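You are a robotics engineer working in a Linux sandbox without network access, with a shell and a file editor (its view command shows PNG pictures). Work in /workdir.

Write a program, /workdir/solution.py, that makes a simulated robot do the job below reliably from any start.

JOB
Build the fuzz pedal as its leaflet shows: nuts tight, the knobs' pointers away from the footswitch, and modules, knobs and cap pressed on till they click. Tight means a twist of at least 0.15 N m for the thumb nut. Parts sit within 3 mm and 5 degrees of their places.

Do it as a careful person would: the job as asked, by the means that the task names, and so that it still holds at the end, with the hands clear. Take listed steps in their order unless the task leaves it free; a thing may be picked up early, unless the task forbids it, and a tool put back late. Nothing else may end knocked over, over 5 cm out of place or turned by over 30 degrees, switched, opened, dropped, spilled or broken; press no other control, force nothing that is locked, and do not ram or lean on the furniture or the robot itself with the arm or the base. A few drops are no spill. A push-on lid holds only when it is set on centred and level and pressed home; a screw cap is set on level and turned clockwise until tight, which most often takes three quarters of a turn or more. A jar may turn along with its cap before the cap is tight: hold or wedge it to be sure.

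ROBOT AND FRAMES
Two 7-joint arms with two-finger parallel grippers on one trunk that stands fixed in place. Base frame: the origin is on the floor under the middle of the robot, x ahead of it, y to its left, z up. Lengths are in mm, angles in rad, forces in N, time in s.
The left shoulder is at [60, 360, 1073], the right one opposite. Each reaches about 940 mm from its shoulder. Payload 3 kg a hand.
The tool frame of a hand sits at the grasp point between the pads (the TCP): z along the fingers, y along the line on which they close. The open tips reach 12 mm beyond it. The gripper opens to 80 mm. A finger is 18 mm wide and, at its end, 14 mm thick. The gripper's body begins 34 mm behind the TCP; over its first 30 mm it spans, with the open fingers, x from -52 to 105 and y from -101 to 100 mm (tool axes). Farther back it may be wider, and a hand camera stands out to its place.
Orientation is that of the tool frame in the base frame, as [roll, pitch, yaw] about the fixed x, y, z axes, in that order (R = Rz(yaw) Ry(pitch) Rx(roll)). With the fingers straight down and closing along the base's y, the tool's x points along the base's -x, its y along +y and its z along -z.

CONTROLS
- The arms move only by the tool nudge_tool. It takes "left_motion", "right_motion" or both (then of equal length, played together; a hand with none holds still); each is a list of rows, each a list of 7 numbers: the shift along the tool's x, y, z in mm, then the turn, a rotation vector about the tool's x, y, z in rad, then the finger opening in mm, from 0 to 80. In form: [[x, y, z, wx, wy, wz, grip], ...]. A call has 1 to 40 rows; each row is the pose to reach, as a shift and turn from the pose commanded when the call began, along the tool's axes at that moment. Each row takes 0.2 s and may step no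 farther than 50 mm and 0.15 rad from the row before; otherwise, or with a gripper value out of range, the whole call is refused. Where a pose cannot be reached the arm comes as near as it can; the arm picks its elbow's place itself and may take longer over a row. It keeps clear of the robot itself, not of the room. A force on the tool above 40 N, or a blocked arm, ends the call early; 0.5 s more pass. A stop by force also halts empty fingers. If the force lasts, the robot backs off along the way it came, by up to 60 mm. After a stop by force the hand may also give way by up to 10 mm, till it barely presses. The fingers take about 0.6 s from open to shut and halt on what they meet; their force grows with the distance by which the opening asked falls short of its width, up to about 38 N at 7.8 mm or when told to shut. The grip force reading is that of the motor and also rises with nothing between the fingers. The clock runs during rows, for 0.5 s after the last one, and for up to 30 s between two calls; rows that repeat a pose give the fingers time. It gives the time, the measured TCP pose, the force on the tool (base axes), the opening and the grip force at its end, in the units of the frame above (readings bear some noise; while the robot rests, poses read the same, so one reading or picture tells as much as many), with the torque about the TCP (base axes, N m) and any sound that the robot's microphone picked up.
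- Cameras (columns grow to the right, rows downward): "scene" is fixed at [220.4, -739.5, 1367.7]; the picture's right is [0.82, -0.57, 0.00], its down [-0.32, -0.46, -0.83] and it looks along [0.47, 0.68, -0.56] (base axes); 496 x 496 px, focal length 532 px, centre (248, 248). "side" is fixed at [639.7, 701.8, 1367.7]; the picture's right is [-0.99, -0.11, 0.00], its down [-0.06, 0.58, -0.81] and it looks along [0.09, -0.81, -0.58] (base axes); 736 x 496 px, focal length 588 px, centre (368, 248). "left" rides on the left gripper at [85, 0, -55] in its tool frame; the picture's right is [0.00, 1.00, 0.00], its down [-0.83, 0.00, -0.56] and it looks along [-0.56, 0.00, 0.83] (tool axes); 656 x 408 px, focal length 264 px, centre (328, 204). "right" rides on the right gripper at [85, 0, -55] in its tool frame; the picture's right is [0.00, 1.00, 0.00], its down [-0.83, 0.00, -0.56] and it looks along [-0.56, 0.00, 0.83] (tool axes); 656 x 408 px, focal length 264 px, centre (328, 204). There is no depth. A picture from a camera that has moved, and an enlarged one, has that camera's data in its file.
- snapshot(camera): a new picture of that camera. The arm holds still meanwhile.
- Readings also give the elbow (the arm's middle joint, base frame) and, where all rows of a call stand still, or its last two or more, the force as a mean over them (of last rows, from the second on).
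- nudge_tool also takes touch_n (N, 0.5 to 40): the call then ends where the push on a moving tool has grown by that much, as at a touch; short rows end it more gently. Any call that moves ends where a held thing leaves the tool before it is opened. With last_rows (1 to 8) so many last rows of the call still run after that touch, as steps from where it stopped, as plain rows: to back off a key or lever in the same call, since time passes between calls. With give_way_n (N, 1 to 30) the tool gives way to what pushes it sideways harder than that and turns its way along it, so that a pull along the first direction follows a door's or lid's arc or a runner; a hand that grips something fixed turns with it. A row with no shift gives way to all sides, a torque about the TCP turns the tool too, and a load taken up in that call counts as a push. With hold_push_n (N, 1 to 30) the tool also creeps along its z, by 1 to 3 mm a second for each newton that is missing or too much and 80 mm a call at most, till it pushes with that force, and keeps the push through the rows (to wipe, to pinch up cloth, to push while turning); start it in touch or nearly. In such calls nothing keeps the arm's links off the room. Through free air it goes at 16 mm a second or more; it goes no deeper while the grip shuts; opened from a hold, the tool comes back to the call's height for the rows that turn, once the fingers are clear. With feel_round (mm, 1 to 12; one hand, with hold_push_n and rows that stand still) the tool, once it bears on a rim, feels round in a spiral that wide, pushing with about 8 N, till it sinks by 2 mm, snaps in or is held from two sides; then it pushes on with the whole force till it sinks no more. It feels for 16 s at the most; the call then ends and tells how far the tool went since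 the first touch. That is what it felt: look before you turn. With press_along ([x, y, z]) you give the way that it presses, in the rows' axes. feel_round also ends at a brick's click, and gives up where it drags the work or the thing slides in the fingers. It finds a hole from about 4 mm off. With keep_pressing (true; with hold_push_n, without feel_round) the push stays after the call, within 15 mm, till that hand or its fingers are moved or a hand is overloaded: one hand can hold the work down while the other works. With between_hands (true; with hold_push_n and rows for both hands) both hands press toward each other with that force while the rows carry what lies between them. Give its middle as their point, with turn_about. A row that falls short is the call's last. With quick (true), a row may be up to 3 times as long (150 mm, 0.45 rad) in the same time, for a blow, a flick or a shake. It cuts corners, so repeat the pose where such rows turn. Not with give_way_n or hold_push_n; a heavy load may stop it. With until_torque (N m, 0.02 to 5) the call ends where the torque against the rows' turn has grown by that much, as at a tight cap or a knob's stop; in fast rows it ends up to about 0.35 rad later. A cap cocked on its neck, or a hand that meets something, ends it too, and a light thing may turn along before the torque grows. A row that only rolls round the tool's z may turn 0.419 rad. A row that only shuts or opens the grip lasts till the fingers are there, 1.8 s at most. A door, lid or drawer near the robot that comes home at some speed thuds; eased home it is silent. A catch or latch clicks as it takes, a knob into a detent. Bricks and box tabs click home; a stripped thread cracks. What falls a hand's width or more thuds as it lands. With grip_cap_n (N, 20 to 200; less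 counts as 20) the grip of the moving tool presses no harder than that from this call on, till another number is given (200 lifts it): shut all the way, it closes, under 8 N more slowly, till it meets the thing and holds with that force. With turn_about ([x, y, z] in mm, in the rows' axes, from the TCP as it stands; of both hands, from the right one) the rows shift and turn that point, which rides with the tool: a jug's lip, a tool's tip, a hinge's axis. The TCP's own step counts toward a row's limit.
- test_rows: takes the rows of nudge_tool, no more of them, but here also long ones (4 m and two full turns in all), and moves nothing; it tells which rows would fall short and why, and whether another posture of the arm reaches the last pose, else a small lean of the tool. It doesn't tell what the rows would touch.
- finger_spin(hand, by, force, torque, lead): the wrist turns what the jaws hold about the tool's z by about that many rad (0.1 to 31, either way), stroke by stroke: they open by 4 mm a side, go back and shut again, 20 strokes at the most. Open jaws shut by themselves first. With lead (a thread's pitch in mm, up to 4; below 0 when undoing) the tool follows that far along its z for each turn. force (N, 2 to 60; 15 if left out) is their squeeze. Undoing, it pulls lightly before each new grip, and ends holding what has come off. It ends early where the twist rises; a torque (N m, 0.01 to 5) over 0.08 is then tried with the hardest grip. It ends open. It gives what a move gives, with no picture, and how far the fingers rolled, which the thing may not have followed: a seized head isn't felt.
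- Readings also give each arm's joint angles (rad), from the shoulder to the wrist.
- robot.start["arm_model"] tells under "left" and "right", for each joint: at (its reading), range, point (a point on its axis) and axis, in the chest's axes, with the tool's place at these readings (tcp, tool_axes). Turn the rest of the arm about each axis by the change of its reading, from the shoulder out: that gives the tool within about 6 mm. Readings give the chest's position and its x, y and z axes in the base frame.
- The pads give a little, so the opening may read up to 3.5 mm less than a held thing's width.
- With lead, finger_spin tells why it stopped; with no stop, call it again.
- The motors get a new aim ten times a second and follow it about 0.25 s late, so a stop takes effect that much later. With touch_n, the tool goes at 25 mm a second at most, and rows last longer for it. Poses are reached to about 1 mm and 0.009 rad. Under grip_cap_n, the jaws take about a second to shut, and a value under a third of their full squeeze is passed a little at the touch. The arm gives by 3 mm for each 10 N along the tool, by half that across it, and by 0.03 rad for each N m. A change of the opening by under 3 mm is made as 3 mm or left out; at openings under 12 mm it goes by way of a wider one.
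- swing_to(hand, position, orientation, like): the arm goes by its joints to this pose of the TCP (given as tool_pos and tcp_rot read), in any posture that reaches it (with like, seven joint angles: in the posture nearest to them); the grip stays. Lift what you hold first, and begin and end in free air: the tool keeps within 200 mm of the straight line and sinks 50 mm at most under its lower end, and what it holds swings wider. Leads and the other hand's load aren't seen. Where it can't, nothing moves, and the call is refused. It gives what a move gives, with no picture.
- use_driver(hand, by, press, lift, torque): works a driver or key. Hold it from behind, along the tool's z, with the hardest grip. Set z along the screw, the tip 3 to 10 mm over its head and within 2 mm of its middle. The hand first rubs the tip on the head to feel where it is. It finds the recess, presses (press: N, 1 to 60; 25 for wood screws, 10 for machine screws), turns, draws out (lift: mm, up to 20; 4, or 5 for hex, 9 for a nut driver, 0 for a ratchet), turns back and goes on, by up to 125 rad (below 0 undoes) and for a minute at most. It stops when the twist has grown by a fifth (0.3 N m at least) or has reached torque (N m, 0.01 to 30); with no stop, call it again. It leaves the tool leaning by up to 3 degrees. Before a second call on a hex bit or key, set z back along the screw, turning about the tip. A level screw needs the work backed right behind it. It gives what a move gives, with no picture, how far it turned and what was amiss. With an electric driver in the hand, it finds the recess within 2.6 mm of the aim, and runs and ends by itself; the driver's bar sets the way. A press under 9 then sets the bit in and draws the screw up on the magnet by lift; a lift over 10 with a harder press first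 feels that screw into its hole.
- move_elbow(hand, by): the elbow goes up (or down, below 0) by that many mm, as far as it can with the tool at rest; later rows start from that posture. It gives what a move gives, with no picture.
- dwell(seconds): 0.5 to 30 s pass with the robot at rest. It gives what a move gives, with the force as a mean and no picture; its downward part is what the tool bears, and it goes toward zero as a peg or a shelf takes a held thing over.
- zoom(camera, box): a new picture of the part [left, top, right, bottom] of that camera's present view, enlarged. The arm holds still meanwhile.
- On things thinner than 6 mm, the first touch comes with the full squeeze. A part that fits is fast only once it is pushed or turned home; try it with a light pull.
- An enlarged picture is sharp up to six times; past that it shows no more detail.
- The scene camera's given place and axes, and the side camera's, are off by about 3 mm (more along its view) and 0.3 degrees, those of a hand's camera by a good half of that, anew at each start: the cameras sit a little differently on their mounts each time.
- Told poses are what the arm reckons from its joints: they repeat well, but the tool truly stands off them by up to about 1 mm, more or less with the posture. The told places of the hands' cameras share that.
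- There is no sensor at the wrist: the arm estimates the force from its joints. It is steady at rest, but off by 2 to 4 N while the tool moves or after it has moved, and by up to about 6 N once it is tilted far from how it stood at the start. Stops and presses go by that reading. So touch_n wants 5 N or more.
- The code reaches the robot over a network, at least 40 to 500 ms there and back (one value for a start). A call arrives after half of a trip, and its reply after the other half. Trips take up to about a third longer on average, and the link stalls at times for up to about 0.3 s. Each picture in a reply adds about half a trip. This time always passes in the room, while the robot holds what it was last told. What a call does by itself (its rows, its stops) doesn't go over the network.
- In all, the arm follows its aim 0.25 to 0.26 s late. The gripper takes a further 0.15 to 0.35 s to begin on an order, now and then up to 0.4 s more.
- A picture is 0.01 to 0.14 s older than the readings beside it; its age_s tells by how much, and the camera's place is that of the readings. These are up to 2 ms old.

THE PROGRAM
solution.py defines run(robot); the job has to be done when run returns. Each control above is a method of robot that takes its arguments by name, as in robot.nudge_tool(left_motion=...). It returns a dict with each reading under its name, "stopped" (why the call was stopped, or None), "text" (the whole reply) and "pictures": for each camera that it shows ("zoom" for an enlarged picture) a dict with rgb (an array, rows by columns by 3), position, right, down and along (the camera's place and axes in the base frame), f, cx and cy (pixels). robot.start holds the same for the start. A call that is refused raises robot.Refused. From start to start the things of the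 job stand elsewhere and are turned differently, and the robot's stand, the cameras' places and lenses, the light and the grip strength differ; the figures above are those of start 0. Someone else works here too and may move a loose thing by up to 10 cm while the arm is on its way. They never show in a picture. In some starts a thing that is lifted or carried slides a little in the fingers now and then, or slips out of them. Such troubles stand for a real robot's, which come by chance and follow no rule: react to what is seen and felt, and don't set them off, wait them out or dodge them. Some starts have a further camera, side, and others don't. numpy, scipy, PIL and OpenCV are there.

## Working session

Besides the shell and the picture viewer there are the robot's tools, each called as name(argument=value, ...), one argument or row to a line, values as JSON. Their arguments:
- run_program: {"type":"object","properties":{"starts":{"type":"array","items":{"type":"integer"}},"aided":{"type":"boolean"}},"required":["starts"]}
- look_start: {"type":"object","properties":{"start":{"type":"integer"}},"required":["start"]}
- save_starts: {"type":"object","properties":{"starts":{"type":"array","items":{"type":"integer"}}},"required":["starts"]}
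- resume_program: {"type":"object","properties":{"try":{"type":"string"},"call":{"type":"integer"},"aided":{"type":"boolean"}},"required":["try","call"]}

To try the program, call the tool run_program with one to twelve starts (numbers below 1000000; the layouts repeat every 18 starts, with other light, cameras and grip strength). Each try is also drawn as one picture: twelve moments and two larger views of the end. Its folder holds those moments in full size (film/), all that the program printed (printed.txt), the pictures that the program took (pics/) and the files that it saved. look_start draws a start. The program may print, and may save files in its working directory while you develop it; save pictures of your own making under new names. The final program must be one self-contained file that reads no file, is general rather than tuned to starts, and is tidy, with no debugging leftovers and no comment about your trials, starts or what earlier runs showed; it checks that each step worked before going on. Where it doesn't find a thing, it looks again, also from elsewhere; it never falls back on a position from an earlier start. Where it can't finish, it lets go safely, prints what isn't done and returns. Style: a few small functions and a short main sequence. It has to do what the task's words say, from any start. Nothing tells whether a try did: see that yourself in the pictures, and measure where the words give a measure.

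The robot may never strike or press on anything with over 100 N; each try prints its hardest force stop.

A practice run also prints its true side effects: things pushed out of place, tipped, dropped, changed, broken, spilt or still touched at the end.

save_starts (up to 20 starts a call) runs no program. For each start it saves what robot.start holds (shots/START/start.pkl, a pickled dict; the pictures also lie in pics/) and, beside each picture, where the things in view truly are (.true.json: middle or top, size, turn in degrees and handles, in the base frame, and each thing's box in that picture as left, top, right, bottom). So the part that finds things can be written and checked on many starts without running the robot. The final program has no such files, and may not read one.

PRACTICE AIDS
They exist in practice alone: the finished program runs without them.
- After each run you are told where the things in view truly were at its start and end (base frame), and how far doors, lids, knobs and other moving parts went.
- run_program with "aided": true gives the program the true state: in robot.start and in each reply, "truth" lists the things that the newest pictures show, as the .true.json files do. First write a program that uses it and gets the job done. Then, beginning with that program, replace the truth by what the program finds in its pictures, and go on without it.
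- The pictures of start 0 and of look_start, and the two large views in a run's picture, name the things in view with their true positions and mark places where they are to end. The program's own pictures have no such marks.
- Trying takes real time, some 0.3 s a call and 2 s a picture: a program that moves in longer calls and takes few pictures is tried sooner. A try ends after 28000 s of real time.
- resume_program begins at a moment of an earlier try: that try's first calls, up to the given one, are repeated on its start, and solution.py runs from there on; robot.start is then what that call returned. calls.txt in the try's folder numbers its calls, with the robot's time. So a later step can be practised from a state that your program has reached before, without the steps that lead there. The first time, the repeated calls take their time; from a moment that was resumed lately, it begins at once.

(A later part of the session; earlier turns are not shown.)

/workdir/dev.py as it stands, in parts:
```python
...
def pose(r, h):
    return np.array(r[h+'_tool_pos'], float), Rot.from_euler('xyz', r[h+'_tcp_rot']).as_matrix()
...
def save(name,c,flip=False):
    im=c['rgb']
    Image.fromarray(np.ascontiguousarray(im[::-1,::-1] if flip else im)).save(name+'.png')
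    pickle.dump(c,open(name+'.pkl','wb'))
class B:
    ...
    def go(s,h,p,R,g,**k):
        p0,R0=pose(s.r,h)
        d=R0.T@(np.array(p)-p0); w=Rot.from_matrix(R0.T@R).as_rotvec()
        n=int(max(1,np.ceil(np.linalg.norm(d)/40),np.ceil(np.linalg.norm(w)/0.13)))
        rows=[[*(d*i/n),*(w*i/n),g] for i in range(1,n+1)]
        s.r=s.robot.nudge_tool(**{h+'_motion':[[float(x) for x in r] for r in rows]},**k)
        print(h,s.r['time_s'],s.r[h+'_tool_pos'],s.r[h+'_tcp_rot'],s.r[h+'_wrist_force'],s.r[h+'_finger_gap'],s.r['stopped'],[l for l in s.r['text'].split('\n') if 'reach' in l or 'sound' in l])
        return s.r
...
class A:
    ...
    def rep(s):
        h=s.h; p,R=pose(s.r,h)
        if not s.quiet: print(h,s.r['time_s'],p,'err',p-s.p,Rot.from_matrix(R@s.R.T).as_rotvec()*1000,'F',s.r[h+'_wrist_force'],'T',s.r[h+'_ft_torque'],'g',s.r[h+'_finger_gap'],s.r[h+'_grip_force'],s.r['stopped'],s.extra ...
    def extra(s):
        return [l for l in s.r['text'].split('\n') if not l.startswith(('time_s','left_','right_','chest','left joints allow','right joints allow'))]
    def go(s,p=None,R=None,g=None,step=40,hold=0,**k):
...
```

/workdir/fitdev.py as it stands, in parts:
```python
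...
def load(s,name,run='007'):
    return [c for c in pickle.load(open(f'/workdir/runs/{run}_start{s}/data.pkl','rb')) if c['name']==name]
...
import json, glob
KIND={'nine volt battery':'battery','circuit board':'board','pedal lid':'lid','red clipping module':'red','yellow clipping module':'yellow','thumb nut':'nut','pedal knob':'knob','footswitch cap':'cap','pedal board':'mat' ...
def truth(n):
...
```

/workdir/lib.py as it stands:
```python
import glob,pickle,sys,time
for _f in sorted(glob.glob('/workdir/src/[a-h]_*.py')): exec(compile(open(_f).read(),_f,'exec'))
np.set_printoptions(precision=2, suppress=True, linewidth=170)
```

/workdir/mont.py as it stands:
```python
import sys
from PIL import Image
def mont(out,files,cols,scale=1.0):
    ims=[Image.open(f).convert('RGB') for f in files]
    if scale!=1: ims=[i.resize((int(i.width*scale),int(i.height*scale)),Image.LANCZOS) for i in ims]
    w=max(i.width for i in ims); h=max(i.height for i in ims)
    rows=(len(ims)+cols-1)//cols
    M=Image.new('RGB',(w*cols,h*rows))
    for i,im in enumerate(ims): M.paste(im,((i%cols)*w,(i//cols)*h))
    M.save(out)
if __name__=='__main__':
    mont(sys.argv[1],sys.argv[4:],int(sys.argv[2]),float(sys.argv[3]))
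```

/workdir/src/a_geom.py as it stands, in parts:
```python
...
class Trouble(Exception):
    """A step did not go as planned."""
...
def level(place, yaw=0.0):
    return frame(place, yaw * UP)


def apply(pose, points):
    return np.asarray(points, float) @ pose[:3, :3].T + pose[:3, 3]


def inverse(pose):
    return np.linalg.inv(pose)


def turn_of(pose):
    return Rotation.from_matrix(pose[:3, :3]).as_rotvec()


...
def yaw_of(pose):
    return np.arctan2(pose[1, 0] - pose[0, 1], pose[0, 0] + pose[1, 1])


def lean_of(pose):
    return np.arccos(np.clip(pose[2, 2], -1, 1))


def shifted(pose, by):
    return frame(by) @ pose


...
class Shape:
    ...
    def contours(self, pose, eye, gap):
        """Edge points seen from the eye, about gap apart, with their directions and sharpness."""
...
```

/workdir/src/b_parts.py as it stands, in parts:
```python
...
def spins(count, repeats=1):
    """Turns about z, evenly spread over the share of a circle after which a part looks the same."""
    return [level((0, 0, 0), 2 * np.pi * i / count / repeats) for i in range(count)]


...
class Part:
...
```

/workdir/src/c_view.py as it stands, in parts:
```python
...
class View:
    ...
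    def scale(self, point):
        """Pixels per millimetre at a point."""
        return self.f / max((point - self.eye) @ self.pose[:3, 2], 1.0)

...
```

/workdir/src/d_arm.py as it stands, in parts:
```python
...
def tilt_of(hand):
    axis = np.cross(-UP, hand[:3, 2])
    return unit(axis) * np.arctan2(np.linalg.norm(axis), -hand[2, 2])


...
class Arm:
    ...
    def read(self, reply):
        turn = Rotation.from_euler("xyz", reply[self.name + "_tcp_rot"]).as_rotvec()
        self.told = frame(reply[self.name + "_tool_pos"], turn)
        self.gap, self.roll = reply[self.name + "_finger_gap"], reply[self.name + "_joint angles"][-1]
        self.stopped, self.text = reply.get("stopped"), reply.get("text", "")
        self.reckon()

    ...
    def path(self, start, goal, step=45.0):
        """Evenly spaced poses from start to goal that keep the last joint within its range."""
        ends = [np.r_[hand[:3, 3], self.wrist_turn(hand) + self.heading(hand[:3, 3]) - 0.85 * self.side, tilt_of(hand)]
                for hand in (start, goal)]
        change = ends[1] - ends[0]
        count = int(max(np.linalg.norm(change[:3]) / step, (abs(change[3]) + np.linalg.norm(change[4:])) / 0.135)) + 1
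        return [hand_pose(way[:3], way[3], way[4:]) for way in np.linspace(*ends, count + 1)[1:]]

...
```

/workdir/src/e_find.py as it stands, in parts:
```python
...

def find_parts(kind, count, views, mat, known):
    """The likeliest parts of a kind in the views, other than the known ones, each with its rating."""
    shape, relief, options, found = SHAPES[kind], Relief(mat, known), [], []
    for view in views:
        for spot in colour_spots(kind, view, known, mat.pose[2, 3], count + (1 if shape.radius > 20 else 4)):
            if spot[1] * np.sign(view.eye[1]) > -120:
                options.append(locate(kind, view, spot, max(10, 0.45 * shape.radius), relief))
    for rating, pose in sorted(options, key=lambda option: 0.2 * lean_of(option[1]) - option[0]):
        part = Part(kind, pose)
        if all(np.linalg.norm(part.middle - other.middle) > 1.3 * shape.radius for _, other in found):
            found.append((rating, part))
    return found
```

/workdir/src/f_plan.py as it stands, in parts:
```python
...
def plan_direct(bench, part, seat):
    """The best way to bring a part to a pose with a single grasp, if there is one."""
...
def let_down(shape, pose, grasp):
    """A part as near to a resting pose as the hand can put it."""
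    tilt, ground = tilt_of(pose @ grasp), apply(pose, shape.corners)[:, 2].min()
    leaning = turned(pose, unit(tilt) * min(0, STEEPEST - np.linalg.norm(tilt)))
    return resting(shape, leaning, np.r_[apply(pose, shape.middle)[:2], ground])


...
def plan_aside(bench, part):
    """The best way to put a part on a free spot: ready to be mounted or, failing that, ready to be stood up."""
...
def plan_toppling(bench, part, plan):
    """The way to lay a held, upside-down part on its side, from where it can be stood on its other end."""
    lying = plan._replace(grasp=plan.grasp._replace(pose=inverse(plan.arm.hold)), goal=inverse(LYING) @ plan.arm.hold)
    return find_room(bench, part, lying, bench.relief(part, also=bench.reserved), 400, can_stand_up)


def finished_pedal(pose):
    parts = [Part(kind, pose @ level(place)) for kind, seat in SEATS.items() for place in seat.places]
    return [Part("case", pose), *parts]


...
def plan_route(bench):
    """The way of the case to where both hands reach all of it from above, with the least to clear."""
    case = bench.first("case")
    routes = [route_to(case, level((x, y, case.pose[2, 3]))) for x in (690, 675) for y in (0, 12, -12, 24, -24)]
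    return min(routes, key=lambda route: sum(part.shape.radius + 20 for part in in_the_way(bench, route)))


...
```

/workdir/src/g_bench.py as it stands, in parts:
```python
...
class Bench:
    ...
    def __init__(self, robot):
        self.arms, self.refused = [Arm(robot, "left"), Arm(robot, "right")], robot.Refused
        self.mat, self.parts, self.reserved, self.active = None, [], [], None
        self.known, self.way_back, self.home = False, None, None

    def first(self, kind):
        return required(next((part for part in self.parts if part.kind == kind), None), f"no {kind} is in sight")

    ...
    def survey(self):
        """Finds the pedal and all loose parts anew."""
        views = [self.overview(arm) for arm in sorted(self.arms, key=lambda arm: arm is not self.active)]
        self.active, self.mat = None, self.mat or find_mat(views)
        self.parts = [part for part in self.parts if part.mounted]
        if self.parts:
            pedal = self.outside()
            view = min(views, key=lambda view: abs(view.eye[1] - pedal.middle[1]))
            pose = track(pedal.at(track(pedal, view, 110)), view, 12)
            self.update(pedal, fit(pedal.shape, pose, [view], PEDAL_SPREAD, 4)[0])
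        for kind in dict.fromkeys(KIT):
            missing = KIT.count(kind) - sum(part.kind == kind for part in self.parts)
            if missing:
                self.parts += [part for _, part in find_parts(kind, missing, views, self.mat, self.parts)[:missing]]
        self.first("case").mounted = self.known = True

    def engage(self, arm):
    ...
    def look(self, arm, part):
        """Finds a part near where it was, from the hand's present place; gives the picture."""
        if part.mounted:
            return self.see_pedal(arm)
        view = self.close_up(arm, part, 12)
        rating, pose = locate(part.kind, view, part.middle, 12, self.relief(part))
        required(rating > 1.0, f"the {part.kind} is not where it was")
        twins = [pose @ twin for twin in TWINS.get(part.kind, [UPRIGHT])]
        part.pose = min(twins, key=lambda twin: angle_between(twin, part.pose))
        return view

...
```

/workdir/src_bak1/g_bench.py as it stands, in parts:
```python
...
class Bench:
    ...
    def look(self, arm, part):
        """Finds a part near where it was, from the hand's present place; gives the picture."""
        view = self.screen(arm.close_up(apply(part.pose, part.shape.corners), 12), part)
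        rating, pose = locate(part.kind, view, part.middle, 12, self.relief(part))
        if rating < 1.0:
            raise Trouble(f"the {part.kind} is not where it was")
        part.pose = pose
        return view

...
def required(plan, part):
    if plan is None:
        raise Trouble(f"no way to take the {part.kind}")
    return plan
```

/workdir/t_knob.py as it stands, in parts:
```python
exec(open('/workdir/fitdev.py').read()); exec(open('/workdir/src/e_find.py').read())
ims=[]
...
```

```bash
cd /workdir && python - <<'EOF'
def sub(f,a,b,n=1):
    s=open(f).read(); assert a in s,(f,a); open(f,'w').write(s.replace(a,b,n))
f='src/e_find.py'
sub(f,'def find_parts(kind, count, views, mat, known):\n    """The likeliest parts of a kind in the views, other than the known ones, each with its rating."""',
 'def find_parts(kind, count, views, mat, known, misses=()):\n    """The likeliest parts of a kind in the views, other than the known ones, each with its rating.\n\n    Places where a closer look has missed such a part count for less."""')
sub(f,'''                options.append(locate(kind, view, spot, max(10, 0.45 * shape.radius), relief))
''','''                rating, pose = locate(kind, view, spot, max(10, 0.45 * shape.radius), relief)
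                missed = sum(miss.kind == kind and np.linalg.norm((miss.pose - pose)[:3, 3]) < 20 for miss in misses)
                options.append((rating - 0.3 * missed, pose))
''')
f='src/g_bench.py'
sub(f,'self.known, self.way_back, self.home = False, None, None','self.known, self.misses, self.way_back, self.home = False, [], None, None')
sub(f,'''            if missing:
                self.parts += [part for _, part in find_parts(kind, missing, views, self.mat, self.parts)[:missing]]
''','''            if missing:
                found = find_parts(kind, missing, views, self.mat, self.parts, self.misses)
                self.parts += [part for _, part in found[:missing]]
''')
sub(f,'''        required(rating > 1.0, f"the {part.kind} is not where it was")
''','''        if rating < 1.0:
            self.misses.append(part)
            raise Trouble(f"the {part.kind} is not where it was")
''')
EOF
cat > hooks.py <<'EOF'
# development only: logging, overlays, checkpoints
import os,traceback
from PIL import Image
np.set_printoptions(precision=2, suppress=True, linewidth=200)
CALLS=[0]; MADE=[0]; LIMIT=[800]; NOW=[0.0]; PIC=[0]; LAST={}; T0=time.time(); TAG=[str(os.getpid())+'-'+str(int(T0)%100000)]
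class Spy:
    def __init__(s,r): s.r=r; s.start=r.start; s.Refused=r.Refused
    def __getattr__(s,n):
        f=getattr(s.r,n)
        def g(**k):
            CALLS[0]+=1; MADE[0]+=1
            if MADE[0]>LIMIT[0]: raise SystemExit('call limit')
            try: out=f(**k)
            except s.Refused as e: say('REFUSED',e); raise
            NOW[0]=out.get('time_s',NOW[0]); LAST['r']=out
            if out.get('truth'): LAST['t']=out['truth']
            return out
        return g
def ptxt(p): return f'{p[:3,3]} yaw {np.degrees(yaw_of(p)):.1f} lean {np.degrees(lean_of(p)):.1f}'
def extra(text): return ' | '.join(l for l in text.split('\n') if l and not l.startswith(('time_s','left_','right_','chest','stops so far','left joints allow','right joints allow'))).replace('the force on the tool changed by as much as was asked','TOUCH').replace("; the commanded pose now lies on the row's line, as far along as the tool got",'').replace('; the commanded pose is now the measured one','')[:300]
def say(*a): print(f'[{CALLS[0]} {NOW[0]:.0f}s]',*a,file=open('log.txt','a'))
def F(s): return np.array(LAST['r'][s.name+'_wrist_force'])
_play=Arm.play
def play(s,poses,**k):
    _play(s,poses,**k); g=poses[-1]
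    say('   ',s.name[0],len(poses),s.pose[:3,3],'e',s.pose[:3,3]-g[:3,3],(turn_of(s.pose@inverse(g))*1000).round(),'F',F(s),'g',round(s.opening,1),s.gap,k or '',extra(s.text))
Arm.play=play
_screw=Arm.screw
def screw(s,a,st):
    q=s.roll; r=_screw(s,a,st); say('  screw',f'{a:.2f} {st} q {q:.2f}>{s.roll:.2f}',s.pose[:3,3],'F',F(s),'T',LAST['r'][s.name+'_ft_torque'][2],s.gap,extra(s.text)); return r
Arm.screw=screw
def overlay(view,shape,pose,k=1.0):
    im=cv2.resize(view.rgb,None,fx=k,fy=k,interpolation=cv2.INTER_CUBIC)
    _,px,n,sharp=view.contours(shape,pose,4/view.scale(apply(pose,shape.middle)))
    for p,s in zip(px,sharp): cv2.circle(im,tuple(int(round(x)) for x in ((p+0.5)*k-0.5)*16),12,(0,255,255) if s else (255,0,255),-1,cv2.LINE_AA,4)
    return im
KINDS={'nine volt battery':'battery','circuit board':'board','pedal lid':'lid','red clipping module':'red','yellow clipping module':'yellow','thumb nut':'nut','pedal knob':'knob','footswitch cap':'cap','pedal board':'mat','pedal case':'case'}
def versus(name,shape,out):
    mid=apply(out,shape.middle); ts=[t for t in LAST['r'].get('truth') or [] if KINDS.get(t['name'])==name]
    if not ts: return ''
    t=min(ts,key=lambda t:np.linalg.norm(mid-t['centre'])); return f"| T {np.round(mid-t['centre'],1)} yaw {(t['yaw']+270)%360-180:.0f} tilt {t['tilt']}"
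_fit=fit; INNER=[0]; MATCH={}
def note(what,shape,pose,view,out,m):
    if view.rgb.shape[1]<=656:
        name=next((n for n,s in SHAPES.items() if s is shape),'fingers'); PIC[0]+=1; os.makedirs('o',exist_ok=True)
        Image.fromarray(overlay(view,shape,out)).save(f'o/{CALLS[0]:04d}_{name}.jpg',quality=85)
        say(' ',what,name,m,ptxt(out),'d',apply(out,shape.middle)-apply(pose,shape.middle),np.degrees(turn_of(out@inverse(pose))).round(1),versus(name,shape,out))
def fit(shape,pose,views,*a,**k):
    out,m=_fit(shape,pose,views,*a,**k); MATCH[out.tobytes()]=m
    if not INNER[0] and isinstance(shape,Shape): note('fit',shape,pose,views[-1],out,f'm {m:.2f}')
    return out,m
_refind=refind
def refind(part,view,*a):
    INNER[0]+=1; MATCH.clear()
    try: out=_refind(part,view,*a)
    except Trouble: note('REFIND FAILED',part.shape,part.pose,view,part.pose,f'best {max(MATCH.values()):.2f}'); raise
    finally: INNER[0]-=1
    note('refind',part.shape,part.pose,view,out,f'm {MATCH[out.tobytes()]:.2f}/{len(MATCH)}'); return out
_locate=locate
def locate(kind,view,middle,span,relief):
    INNER[0]+=1; MATCH.clear(); r,out=_locate(kind,view,middle,span,relief); INNER[0]-=1
    note('locate',SHAPES[kind],shifted(out,middle-apply(out,SHAPES[kind].middle)),view,out,f'r {r:.2f} m {MATCH[out.tobytes()]:.2f}'); return r,out
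_survey=Bench.survey
def survey(s,*a,**k):
    _survey(s,*a,**k); say('SURVEY mat',ptxt(s.mat.pose))
    for p in s.parts: say('  ',p.kind,p.middle,f'yaw {np.degrees(yaw_of(p.pose)):.1f} lean {np.degrees(lean_of(p.pose)):.1f}',p.mounted or '')
Bench.survey=survey
_take=Bench.take
def take(s,part,planner):
    say('TAKE',part.kind,part.middle); p=_take(s,part,planner); say('TOOK',p.arm.name,f'w {p.grasp.width} cost {p.cost:.2f} tilt {np.linalg.norm(tilt_of(p.arm.pose)):.2f}',p.final and 'final' or 'aside '+ptxt(p.goal)); return p
Bench.take=take
_let_go=Bench.let_go
def let_go(s):
    e=sys.exc_info()[1]; msg=f'TROUBLE {e} '+'>'.join(f.name for f in traceback.extract_tb(e.__traceback__) if f.filename!='<string>'); say(msg); print(CALLS[0],msg); _let_go(s)
Bench.let_go=let_go
_insert=insert
def insert(b,arm,seat):
    _insert(b,arm,seat); say('INSERTED',arm.held.kind,ptxt(inverse(b.first('case').pose@seat)@arm.held.pose))
_attempt=attempt
def attempt(b,step,*d):
    if b.known: checkpoint(b,step.__name__+(d[0] if d and isinstance(d[0],str) else ''))
    return _attempt(b,step,*d)
class Pk(pickle.Pickler):
    def persistent_id(s,o):
        if isinstance(o,Shape): return ('shape',next(n for n,x in SHAPES.items() if x is o))
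        if isinstance(o,Spy): return ('robot',)
        if isinstance(o,type) and o.__name__ in('Bench','Arm','Part','Plan','Grasp','Refused'): return ('class',o.__name__)
def checkpoint(b,tag):
    os.makedirs('/workdir/cp',exist_ok=True); Pk(open(f'/workdir/cp/{tag}_{CALLS[0]}_{NOW[0]:.1f}.pkl','wb')).dump((CALLS[0],b)); say('CHECKPOINT',tag,f'real {time.time()-T0:.0f}s')
def restore(robot):
    t=robot.start.get('time_s',0)
    if not t: return None
    here=np.array([robot.start[n+'_tool_pos'] for n in('left','right')])
    class Un(pickle.Unpickler):
        def persistent_load(s,i): return SHAPES[i[1]] if i[0]=='shape' else robot if i[0]=='robot' else robot.Refused if i[1]=='Refused' else globals()[i[1]]
    for f in sorted([f for f in glob.glob('/workdir/cp/*.pkl') if -0.15<t-float(f.rsplit('_',1)[1][:-4])<6],key=os.path.getmtime)[::-1]:
        n,b=Un(open(f,'rb')).load()
        if np.abs(np.array([a.told[:3,3] for a in b.arms])-here).max()<1: CALLS[0]=n; NOW[0]=t; say('RESTORED',f); return b
_run=run
def run(robot):
    global Bench
    robot=Spy(robot); b=restore(robot)
    if b is not None:
        Bench=lambda r: b
        done=[p for p in b.parts if p.mounted]; base=inverse(b.first('case').pose); inner=attempt
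        def skipping(b,step,*d):
            if step is draw_case_near and b.home is not None: return
            if step is mount and any(p.kind==d[0] and np.linalg.norm((base@p.pose)[:2,3]-d[1][:2])<5 for p in done): return
            return inner(b,step,*d)
        globals()['attempt']=skipping
    _run(robot); print(f'real {time.time()-T0:.0f}s')
EOF
rm -rf cp/*; cat > solution.py <<'EOF'
exec(open('/workdir/lib.py').read()); exec(open('/workdir/hooks.py').read())
EOF
python - <<'EOF'
import os; os.chdir('/tmp')
exec(open('/workdir/solution.py').read())
class R:
    class Refused(Exception): pass
r=R(); r.start=pickle.load(open('/workdir/shots/0/start.pkl','rb')); sp=Spy(r); b=Bench(sp)
m,ps=pickle.load(open('/workdir/v/found0.pkl','rb')); b.mat=Part('mat',m); b.parts=[Part(k,p) for k,p in ps]; b.first('case').mounted=True
route=plan_route(b); b.reserved=finished_pedal(route[-1].pose); b.way_back=plan_aside(b,b.first('red')); NOW[0]=5.0
checkpoint(b,'x'); sp.start['time_s']=5.0; c=restore(sp); print(c.way_back.arm is c.arms[0] or c.way_back.arm is c.arms[1], c.refused)
# toppling plan
p=b.first('red'); p.pose=b.way_back.goal; seat=route[-1].pose@level(SEATS['red'].places[0]); b.first('case').pose=route[-1].pose
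pl=plan_direct(b,p,seat); a=pl.arm; a.hold=inverse(pl.grasp.pose); p.pose=pl.goal
if p.pose[2,2]>0: a.hold=a.hold@FLIP; p.pose=p.pose@FLIP
p.twins=spins(2); t=time.time(); q=plan_toppling(b,p,pl); print(time.time()-t, q.goal, tilt_of(let_down(p.shape,q.goal,q.grasp.pose)@q.grasp.pose), a.name)
p.pose=q.goal; q=plan_aside(b,p); print(q.goal, q.cost, tilt_of(p.pose@q.grasp.pose))
EOF
rm cp/*
```

```text
True <class '__main__.R.Refused'>
2.788346529006958 [[  0.     0.33   0.94 593.94]
 [ -0.     0.94  -0.33 174.97]
 [ -1.    -0.     0.   752.77]
 [  0.     0.     0.     1.  ]] [-0.28 -0.8   0.  ] left
[[  0.94   0.33   0.   602.92]
 [ -0.33   0.94   0.   171.86]
 [  0.     0.     1.   746.72]
 [  0.     0.     0.     1.  ]] 1.761548245738858 [ 0.14  0.4  -0.  ]
```

run_program(
  starts=[2,0],
  aided=true,
)

```text
start 2: the program ran to its end; ended at 869 s after 457 calls; force stops 2, the hardest at 40 N; side effects: none; picture: runs/027_start2/film.png
truly, at the start (base frame, mm): nine volt battery middle [641.0, 305.0, 757.0], turned 154.0 degrees; circuit board middle [788.0, 346.0, 770.0], turned 110.0 degrees; pedal lid middle [823.0, -259.0, 767.0], turned -90.0 degrees; red clipping module middle [635.0, 156.0, 754.0], turned -32.0 degrees; yellow clipping module middle [751.0, 203.0, 754.0], turned 68.0 degrees; thumb nut middle [684.0, -250.0, 754.0], turned 94.0 degrees; thumb nut middle [620.0, -59.0, 754.0], turned 123.0 degrees; pedal knob middle [610.0, -124.0, 756.0], turned -173.0 degrees; pedal knob middle [719.0, -140.0, 756.0], turned 162.0 degrees; pedal knob middle [734.0, -379.0, 756.0], turned -146.0 degrees; footswitch cap middle [612.0, -351.0, 754.0], turned -56.0 degrees; pedal board middle [753.0, -14.0, 748.0], turned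 -90.0 degrees; pedal case middle [808.0, -14.0, 776.0], turned -90.0 degrees
truly, at the end (base frame, mm): nine volt battery middle [662.0, 40.0, 763.0], turned -91.0 degrees; circuit board middle [694.0, 2.0, 782.0], turned -91.0 degrees; pedal lid middle [823.0, -259.0, 767.0], turned -90.0 degrees; red clipping module middle [709.0, 22.0, 771.0], turned -90.0 degrees; yellow clipping module middle [738.0, 181.0, 754.0], turned 75.0 degrees; thumb nut middle [684.0, -250.0, 754.0], turned 94.0 degrees; thumb nut middle [663.0, -119.0, 754.0], turned 165.0 degrees; pedal knob middle [610.0, -124.0, 756.0], turned -173.0 degrees; pedal knob middle [719.0, -140.0, 756.0], turned 162.0 degrees; pedal knob middle [734.0, -379.0, 756.0], turned -146.0 degrees; footswitch cap middle [612.0, -351.0, 754.0], turned -56.0 degrees
151 TROUBLE no room to turn the red over attempt>mount>turn_over>required
203 TROUBLE the case is not seen where it should be attempt>mount>insert>see_pedal>refind>required
254 TROUBLE no way to take the yellow attempt>mount>fetch>take>approach>required
297 TROUBLE the left hand did not get where it was to go attempt>mount>fetch>put_down>go>required
334 TROUBLE the left hand did not get where it was to go attempt>mount>fetch>put_down>go>required
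371 TROUBLE the left hand did not get where it was to go attempt>mount>fetch>put_down>go>required
408 TROUBLE the left hand did not get where it was to go attempt>mount>fetch>put_down>go>required
445 TROUBLE the left hand did not get where it was to go run>attempt
Stopped: the left hand did not get where it was to go. Not done: yellow, lid, nut, nut, knob, knob, knob, cap
real 1643s

start 0: the program ran to its end; ended at 460 s after 207 calls; force stops 0; side effects: none; picture: runs/027_start0/film.png
truly, at the start (base frame, mm): nine volt battery middle [709.0, 253.0, 757.0], turned 131.0 degrees; circuit board middle [882.0, 210.0, 774.0], turned 150.0 degrees; pedal lid middle [879.0, -303.0, 765.0], turned 85.0 degrees; red clipping module middle [639.0, 119.0, 754.0], turned -80.0 degrees; yellow clipping module middle [719.0, -164.0, 754.0], turned 115.0 degrees; thumb nut middle [609.0, -64.0, 754.0], turned -122.0 degrees; thumb nut middle [705.0, -345.0, 754.0], turned -27.0 degrees; pedal knob middle [633.0, -171.0, 756.0], turned -54.0 degrees; pedal knob middle [773.0, -227.0, 756.0], turned 81.0 degrees; pedal knob middle [737.0, -481.0, 756.0], turned -42.0 degrees; footswitch cap middle [621.0, -1.0, 754.0], turned 114.0 degrees; pedal board middle [753.0, -114.0, 748.0], turned -90.0 degrees; pedal case middle [808.0, -114.0, 776.0], turned -90.0 degrees
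truly, at the end (base frame, mm): nine volt battery middle [709.0, 253.0, 757.0], turned 131.0 degrees; circuit board middle [882.0, 211.0, 774.0], turned 150.0 degrees; pedal lid middle [879.0, -302.0, 765.0], turned 85.0 degrees; red clipping module middle [639.0, 119.0, 754.0], turned -80.0 degrees; yellow clipping module middle [665.0, -100.0, 754.0], turned 157.0 degrees; thumb nut middle [609.0, -64.0, 754.0], turned -122.0 degrees; thumb nut middle [705.0, -345.0, 754.0], turned -27.0 degrees; pedal knob middle [633.0, -171.0, 756.0], turned -54.0 degrees; pedal knob middle [773.0, -227.0, 756.0], turned 81.0 degrees; pedal knob middle [737.0, -482.0, 756.0], turned -41.0 degrees; footswitch cap middle [621.0, -1.0, 754.0], turned 114.0 degrees
30 TROUBLE the right hand did not get where it was to go attempt>draw_case_near>put_down>go>required
66 TROUBLE the right hand did not get where it was to go attempt>draw_case_near>put_down>go>required
102 TROUBLE the right hand did not get where it was to go attempt>draw_case_near>put_down>go>required
138 TROUBLE the right hand did not get where it was to go attempt>draw_case_near>put_down>go>required
170 TROUBLE the fingers missed the yellow attempt>draw_case_near>take>required
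200 TROUBLE the right hand did not get where it was to go run>attempt
Stopped: the right hand did not get where it was to go. Not done: battery, board, red, yellow, lid, nut, nut, knob, knob, knob, cap
real 400s
```

```bash
cd /workdir; for d in runs/027*; do echo $d; grep -E 'TROUBLE|CHECKPOINT|INSERTED|TOOK|REFUSED|heard|FAILED' $d/log.txt | cut -c1-200; done
```

```text
runs/027_start0
[26 57s] TOOK right w 16 cost 1.54 tilt 0.42 aside [ 677.33 -188.23  765.1 ] yaw 0.0 lean 180.0
[30 66s] TROUBLE the right hand did not get where it was to go attempt>draw_case_near>put_down>go>required
[62 138s] TOOK right w 16 cost 1.73 tilt 0.41 aside [ 677.33 -188.23  765.1 ] yaw 0.0 lean 180.0
[66 147s] TROUBLE the right hand did not get where it was to go attempt>draw_case_near>put_down>go>required
[98 219s] TOOK right w 16 cost 1.69 tilt 0.42 aside [ 677.33 -188.23  765.1 ] yaw 0.0 lean 180.0
[102 228s] TROUBLE the right hand did not get where it was to go attempt>draw_case_near>put_down>go>required
[134 298s] TOOK right w 16 cost 1.69 tilt 0.42 aside [ 677.33 -188.23  765.1 ] yaw 0.0 lean 180.0
[138 307s] TROUBLE the right hand did not get where it was to go attempt>draw_case_near>put_down>go>required
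[170 378s] TROUBLE the fingers missed the yellow attempt>draw_case_near>take>required
[196 434s] TOOK right w 16 cost 1.53 tilt 0.41 aside [ 632.69 -113.02  765.1 ] yaw 0.0 lean 180.0
[200 444s] TROUBLE the right hand did not get where it was to go run>attempt
runs/027_start2
[26 48s] TOOK right w 24.2 cost 0.01 tilt 0.00 aside [ 662.39 -119.    746.83] yaw 51.8 lean 0.0
[43 78s] TOOK left w 16 cost 1.54 tilt 0.43 aside [632.41 151.   746.83] yaw -20.1 lean 0.0
[61 115s] TOOK right w 3.2 cost 0.02 tilt 0.00 final
[65 125s] CHECKPOINT mountbattery real 137s
[75 142s] TOOK left w 26.4 cost 0.08 tilt 0.00 final
[92 170s] INSERTED battery [-0.2  -0.44  0.41] yaw 0.4 lean 0.1
[96 174s] CHECKPOINT mountboard real 200s
[105 189s] TOOK left w 18 cost 0.12 tilt 0.00 final
[117 213s] INSERTED board [-0.09 -0.33 -0.19] yaw -0.2 lean 0.0
[121 218s] CHECKPOINT mountred real 253s
[130 235s] TOOK left w 16 cost 0.02 tilt 0.00 final
[147 261s] INSERTED red [0.2  0.29 0.05] yaw -0.2 lean 0.2
[151 270s] TROUBLE no room to turn the red over attempt>mount>turn_over>required
[181 325s] TOOK left w 12.1 cost 1.64 tilt 0.43 aside [632.41 166.   765.83] yaw 0.0 lean 180.0
[198 358s] TOOK left w 16 cost 0.06 tilt 0.01 final
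[203 364s]   REFIND FAILED case best 0.33 [692.26  -0.12 748.54] yaw -0.4 lean 0.1 d [0. 0. 0.] [-0.  0.  0.] | T [ 1.3 -2.1  0.5] yaw -1 tilt 0
[203 364s] TROUBLE the case is not seen where it should be attempt>mount>insert>see_pedal>refind>required
[232 417s] TOOK left w 16 cost 0.07 tilt 0.00 final
[243 435s] INSERTED red [0.18 0.22 1.52] yaw 0.1 lean 0.1
[245 442s]     l 40 [708.15  23.12 779.28] e [-0.1 -0.2 38.3] [-0. -4.  0.] F [-2.1  0.3  4.6] g 0.0 15.0 {'touch_n': 33} heard: snap | stopped in row 19 (left hand): TOUCH
[247 447s] CHECKPOINT mountyellow real 506s
[254 464s] TROUBLE no way to take the yellow attempt>mount>fetch>take>approach>required
[278 532s] TOOK left w 19 cost 0.15 tilt 0.02 aside [746.6  178.56 753.24] yaw 162.6 lean 89.9
[293 558s] TOOK left w 16 cost 1.54 tilt 0.42 aside [737.41 180.99 746.83] yaw -14.8 lean 0.0
[297 568s] TROUBLE the left hand did not get where it was to go attempt>mount>fetch>put_down>go>required
[330 627s] TOOK left w 16 cost 1.54 tilt 0.43 aside [737.41 180.99 746.83] yaw -14.8 lean 0.0
[334 637s] TROUBLE the left hand did not get where it was to go attempt>mount>fetch>put_down>go>required
[367 696s] TOOK left w 16 cost 1.54 tilt 0.42 aside [737.41 180.99 746.83] yaw -14.8 lean 0.0
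[371 706s] TROUBLE the left hand did not get where it was to go attempt>mount>fetch>put_down>go>required
[404 765s] TOOK left w 16 cost 1.53 tilt 0.42 aside [737.41 180.99 746.83] yaw -14.8 lean 0.0
[408 775s] TROUBLE the left hand did not get where it was to go attempt>mount>fetch>put_down>go>required
[441 834s] TOOK left w 16 cost 1.54 tilt 0.43 aside [737.41 180.99 746.83] yaw -14.8 lean 0.0
[445 844s] TROUBLE the left hand did not get where it was to go run>attempt
```

```bash
cd /workdir && awk -F'[[ ]' '$2>=17 && $2<=33' runs/027_start0/log.txt | grep -v '^\[[0-9]* [0-9]*s\]    [a-z]\{3,\} ' | cut -c1-420;  echo; awk -F'[[ ]' '($2>=135 && $2<=158)||($2>=293 && $2<=298)' runs/027_start2/log.txt | cut -c1-420
```

```text
[17 38s]     l 21 [ 538.83  429.49 1000.86] e [-1.17 -0.51  0.86] [ 4. -0.  1.] F [ 0.3 -0.4 -0.2] g 80.0 80.1  
[18 43s]     r 20 [ 703.58 -176.    859.44] e [-0.6  -0.07 -1.11] [6. 1. 1.] F [3.  0.3 1.2] g 22.0 22.2  
[19 45s]     r 5 [ 713.28 -166.2   831.04] e [-0.6   0.15  0.31] [-3.  3.  3.] F [2.5 1.5 1.6] g 22.0 22.2  
[20 45s]   locate yellow r 2.43 m 1.00 [ 709.47 -168.87  754.07] yaw 24.6 lean 89.8 d [-0.82 -0.7   0.71] [ 0.  0. -0.] | T [-0.9 -0.9  0.1] yaw -155 tilt 90
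[21 48s]     r 3 [ 714.02 -166.49  808.66] e [-0.17  0.23 -0.01] [3. 2. 0.] F [ 3.2 -0.3  1.7] g 22.0 22.2  
[22 50s]     r 6 [ 713.72 -166.59  783.36] e [-0.47  0.13 -0.31] [3. 2. 0.] F [0.2 2.2 1.8] g 22.0 22.2 {'touch_n': 10} 
[23 50s]   fit yellow m 1.00 [ 709.28 -168.95  754.31] yaw 24.8 lean 90.0 d [-0.2  -0.05  0.2 ] [-0.1  0.2  0.2] | T [-1.1 -1.   0.3] yaw -155 tilt 90
[24 52s]     r 4 [ 713.69 -166.16  775.94] e [-0.33  0.61  0.05] [-4. -2. -4.] F [1.9 0.6 3. ] g 22.0 22.2 {'touch_n': 8} 
[25 55s]     r 7 [ 714.09 -166.16  764.14] e [0.07 0.61 0.25] [-4. -2. -4.] F [1.6 1.3 1.1] g 22.0 22.2 {'touch_n': 8} 
[26 57s]     r 2 [ 714.19 -166.16  764.14] e [0.1 0.  0. ] [-0.  0. -0.] F [1.6 1.3 1. ] g 0.0 15.0  
[26 57s] TOOK right w 16 cost 1.54 tilt 0.42 aside [ 677.33 -188.23  765.1 ] yaw 0.0 lean 180.0
[27 58s]     r 5 [ 713.79 -166.16  795.14] e [-0.4  0.   0.2] [-0.  0. -0.] F [ 2.5 -0.6  0.1] g 0.0 15.0  
[28 64s]     r 20 [ 680.19 -185.46  794.44] e [ 0.29 -0.7  -0.54] [4. 2. 1.] F [ 1.8 -0.1  0.5] g 0.0 15.0  
[29 65s]     r 8 [ 678.29 -186.36  795.44] e [8.56 3.98 0.5 ] [ 364.  187. -366.] F [2.1 1.1 2.3] g 0.0 15.0  right hand out of reach, approached as far as the arm can: row 2 (row 2: joint 6 at its end (1 is at the shoulder); short by 2.0 mm and 0.07 rad)
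[30 66s]     r 7 [ 678.19 -186.36  793.74] e [ 8.46  3.98 19.84] [ 347.  180. -348.] F [1.8 1.5 0.7] g 0.0 15.0  right hand out of reach, approached as far as the arm can: row 1 (row 1: joint 6 at its end (1 is at the shoulder); short by 4.0 mm and 0.087 rad)
[30 66s] TROUBLE the right hand did not get where it was to go attempt>draw_case_near>put_down>go>required
[31 68s]     r 2 [ 678.29 -186.36  793.84] e [0.1 0.  0.1] [0. 0. 0.] F [1.8 1.5 0.8] g 0.0 15.0  
[32 73s]     r 20 [ 711.89 -167.86  795.04] e [-0.43 -0.16  0.49] [-0.  1. -1.] F [2.1 1.2 1.2] g 0.0 15.0  
[33 74s]     r 3 [ 713.59 -166.96  795.14] e [-0.43 -0.19  0.55] [-1.  2.  5.] F [ 1.6 -0.5 -0.1] g 0.0 15.0  

[135 239s]   refind case m 0.79/5 [691.05   3.22 746.6 ] yaw -0.4 lean 0.1 d [-0.47  0.19 -0.27] [ 0.  -0.1 -0.1] | T [ 0.1  0.2 -1.4] yaw 0 tilt 0
[136 242s]     l 4 [707.25  23.72 816.13] e [-0.4  -0.25 -0.06] [5. 3. 0.] F [ 1.3 -1.   0.4] g 0.0 15.0  
[137 244s]     l 9 [707.75  23.92 790.33] e [ 0.1  -0.05 -0.66] [-2.  1.  0.] F [-0.5 -2.5  0. ] g 0.0 15.0 {'touch_n': 8} 
[138 244s]   refind red m 0.99/5 [706.79  23.58 771.13] yaw -0.5 lean 0.4 d [-0.32 -0.01  0.33] [-0.   0.1 -0.1] | T [-0.2  0.6 -1.4] yaw 0 tilt 180
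[139 244s]   refind board m 0.90/5 [690.54   3.03 758.55] yaw -0.6 lean 0.1 d [-0.54 -0.2  -0.05] [-0.  -0.  -0.2] | T [ 0.1  0.  -1.5] yaw -1 tilt 0
[140 247s]     l 4 [707.61  23.41 787.02] e [ 0.11 -0.31  0.41] [-1. -5.  2.] F [-1.  -1.8 -0.3] g 0.0 15.0 {'touch_n': 8} 
[141 250s]     l 17 [707.71  22.91 784.82] e [ 0.21 -0.81  8.21] [-1. -3.  2.] F [-1.4 -1.2  0.7] g 0.0 15.0 {'touch_n': 6} stopped in row 9 (left hand): TOUCH
[142 252s]     l 6 [707.11  24.41 815.62] e [-0.39  0.69 -0.19] [-1. -3.  2.] F [-0.7 -0.2  0.1] g 0.0 15.0  
[143 254s]     l 9 [706.91  24.71 790.52] e [-0.59  0.99 -0.09] [-1. -3.  2.] F [-0.7 -0.9  0.2] g 0.0 15.0 {'touch_n': 8} 
[144 254s]   refind red m 0.97/5 [706.24  25.15 771.27] yaw -0.4 lean 0.1 d [-0.03 -0.03  0.18] [ 0.  -0.   0.1] | T [-0.8  1.2 -1.2] yaw 0 tilt 179
[145 254s]   refind board m 0.89/5 [690.39   3.1  758.67] yaw -0.6 lean 0.1 d [-0.15  0.07  0.12] [-0. -0.  0.] | T [-0.1  1.1 -1.3] yaw -1 tilt 0
[146 257s]     l 5 [707.64  23.86 786.79] e [0.27 0.02 0.24] [-2.  3. -4.] F [0.  0.  0.1] g 0.0 15.0 {'touch_n': 8} 
[147 261s]     l 17 [707.64  24.16 779.59] e [0.27 0.32 3.04] [-2.  3. -4.] F [-0.4  0.4  0.6] g 0.0 15.0 {'touch_n': 6} stopped in row 16 (left hand): TOUCH
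[147 261s] INSERTED red [0.2  0.29 0.05] yaw -0.2 lean 0.2
[148 264s]     l 40 [708.54  23.86 779.29] e [ 0.9 -0.3 39.7] [ 0. -0. -0.] F [-0.8  0.5  4.1] g 0.0 15.0 {'touch_n': 20} stopped in row 13 (left hand): TOUCH
[149 269s]     l 40 [709.04  23.56 778.49] e [ 0.5 -0.3 39.2] [-2. -3.  1.] F [-4.3  0.5  6.8] g 0.0 15.0 {'touch_n': 33} stopped in row 18 (left hand): the force on the tool passed its limit at 40 N (the readings are from after the stop)
[150 270s]     l 3 [708.74  23.16 789.99] e [-0.3 -0.4 -0.5] [-0. -2. -0.] F [ 0.2 -0.5 -0.1] g 0.0 15.0  
[151 270s]   refind red m 0.99/5 [707.78  23.38 790.74] yaw 50.5 lean 179.6 d [-0.21  0.06  1.02] [ 0.   0.3 -0.2] | T [-0.3  0.3 -0.8] yaw -1 tilt 180
[151 270s] TROUBLE no room to turn the red over attempt>mount>turn_over>required
[152 271s]     l 2 [708.66  23.22 789.83] e [0. 0. 0.] [ 0.  0. -0.] F [ 0.2 -0.3 -0.1] g 0.0 15.0  
[153 273s]     l 5 [708.66  23.12 829.33] e [ 0.   -0.1  -0.33] [ 0.  0. -0.] F [-0.5 -1.9 -0.3] g 0.0 15.0  
[154 276s]     l 10 [635.16 151.72 829.73] e [-0.1   0.3   0.07] [1. 1. 1.] F [-0.1  0.6  1.3] g 0.0 15.0  
[155 277s]     l 4 [634.66 151.52 793.33] e [-0.6   0.1  19.21] [-2.  5. -3.] F [ 0.  -1.5  0.5] g 0.0 15.0  stopped in row 3 (left hand): the force on the tool passed its limit at 40 N (the readings are from after the stop)
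[156 278s]     l 2 [634.56 151.42 793.23] e [-0.1 -0.1 -0.1] [-8. -2. -0.] F [ 0.  -2.   0.5] g 23.0 23.0  
[157 280s]     l 6 [634.86 151.22 818.53] e [ 0.3 -0.2  0.3] [0. 0. 0.] F [-0.1 -0.8  1.8] g 23.0 23.0  
[158 282s]     l 7 [634.86 151.92 950.03] e [0.   0.7  0.03] [0. 0. 0.] F [-0.5 -0.8 -0.6] g 23.0 23.0  
[293 558s]     l 2 [732.72 182.57 762.38] e [0.  0.  0.1] [0. 0. 0.] F [-0.6 -2.3  1.2] g 0.0 14.9  
[293 558s] TOOK left w 16 cost 1.54 tilt 0.42 aside [737.41 180.99 746.83] yaw -14.8 lean 0.0
[294 560s]     l 5 [732.72 182.77 795.48] e [ 0.    0.2  -0.73] [0. 0. 0.] F [ 0.2 -1.2  0.9] g 0.0 14.9  
[295 564s]     l 20 [730.62 182.57 795.78] e [ 0.08 -0.38 -0.24] [-4.  5.  1.] F [ 2.1 -0.9 -0.2] g 0.0 14.9  
[296 567s]     l 9 [730.32 182.77 795.88] e [ 0.54 -0.24 -0.33] [1. 1. 1.] F [ 1.6 -1.1 -0.1] g 0.0 14.9  
[297 568s]     l 3 [730.52 183.07 790.98] e [ 0.74  0.06 16.36] [1. 1. 1.] F [ 1.3 -2.1 -0.7] g 0.0 14.9  left hand out of reach, approached as far as the arm can: row 1 (row 1: joint 6 at its end (1 is at the shoulder); short by 17.0 mm and 0.0 rad)
[297 568s] TROUBLE the left hand did not get where it was to go attempt>mount>fetch>put_down>go>required
[298 569s]     l 2 [730.52 183.07 791.18] e [0.  0.  0.2] [ 0.  0. -0.] F [ 1.2 -2.  -0.9] g 0.0 14.9  
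```

```bash
cd /workdir && awk -F'[[ ]' '($2>=174 && $2<=181)||($2>=199 && $2<=203)||($2>=243 && $2<=254)||($2>=272 && $2<=290)' runs/027_start2/log.txt | grep -v '^\[[0-9]* [0-9]*s\]     [lr] '| cut -c1-220; cd runs/027_start2/o; python ../../../mont.py /workdir/v/a.png 3 0.7 0135_case.jpg 0203_case.jpg 02[45]*yellow.jpg 027*yellow.jpg 028*yellow.jpg
```

```text
[175 316s]   locate red r 2.44 m 1.00 [624.56 171.38 754.32] yaw 101.6 lean 89.9 d [ 0.35  1.13 -1.13] [ 0. -0.  0.] | T [ 0.9  0.3 -1.7] yaw -61 tilt 90
[178 320s]   fit red m 1.00 [624.32 171.3  754.43] yaw 101.6 lean 89.5 d [-0.24 -0.08  0.17] [ 0.1 -0.4  0. ] | T [ 0.6  0.2 -1.5] yaw -61 tilt 90
[181 325s] TOOK left w 12.1 cost 1.64 tilt 0.43 aside [632.41 166.   765.83] yaw 0.0 lean 180.0
[199 358s]   refind red m 0.99/5 [629.92 167.48 765.61] yaw 84.8 lean 179.3 d [0.26 0.35 0.52] [ 0.2 -0.1 -0.2] | T [-0.1  0.6 -1.9] yaw -109 tilt 0
[202 364s]   refind red m 0.99/5 [707.53  20.09 831.23] yaw 177.3 lean 179.7 d [-0.31 -0.07  0.2 ] [-0.   0.1  0.2] | T [-0.5  1.1 -1.3] yaw 0 tilt 0
[203 364s]   REFIND FAILED case best 0.33 [692.26  -0.12 748.54] yaw -0.4 lean 0.1 d [0. 0. 0.] [-0.  0.  0.] | T [ 1.3 -2.1  0.5] yaw -1 tilt 0
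[203 364s] TROUBLE the case is not seen where it should be attempt>mount>insert>see_pedal>refind>required
[243 435s] INSERTED red [0.18 0.22 1.52] yaw 0.1 lean 0.1
[247 447s] CHECKPOINT mountyellow real 506s
[247 447s] TAKE yellow [ 679.93 -247.94  756.12]
[251 456s]   locate yellow r 1.20 m 0.40 [ 687.3  -247.67  765.24] yaw 165.6 lean 94.6 d [-2.07  1.08  8.36] [-0.  0.  0.] | T [ -73.1 -449.9   10.5] yaw 158 tilt 90
[254 464s]   locate yellow r 1.39 m 0.34 [ 681.29 -258.87  761.56] yaw 95.8 lean 95.1 d [ 8.12 -3.79 -3.77] [ 0. -0. -0.] | T [ -65.  -453.7    6.7] yaw 158 tilt 90
[254 464s] TROUBLE no way to take the yellow attempt>mount>fetch>take>approach>required
[272 523s]   locate yellow r 2.19 m 1.00 [759.97 199.73 752.18] yaw 155.4 lean 89.9 d [ 0.33 -0.06  0.01] [-0.  0. -0.] | T [ 0.2  0.3 -1.8] yaw 158 tilt 90
[275 527s]   fit yellow m 1.00 [760.05 199.79 752.27] yaw 156.5 lean 90.0 d [0.08 0.07 0.07] [-1.1  0.3 -0. ] | T [ 0.2  0.3 -1.7] yaw 158 tilt 90
[278 532s] TOOK left w 19 cost 0.15 tilt 0.02 aside [746.6  178.56 753.24] yaw 162.6 lean 89.9
[285 545s] TAKE yellow [737.41 180.99 753.25]
[287 549s]   locate yellow r 2.43 m 1.00 [746.78 178.86 752.24] yaw 165.2 lean 90.1 d [ 0.19  0.3  -1.03] [-0. -0. -0.] | T [-0.4  0.3 -1.8] yaw 165 tilt 90
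[290 552s]   fit yellow m 1.00 [746.58 178.88 752.45] yaw 165.4 lean 90.1 d [-0.21 -0.01  0.2 ] [-0.   0.   0.2] | T [-0.6  0.3 -1.6] yaw 165 tilt 90
```

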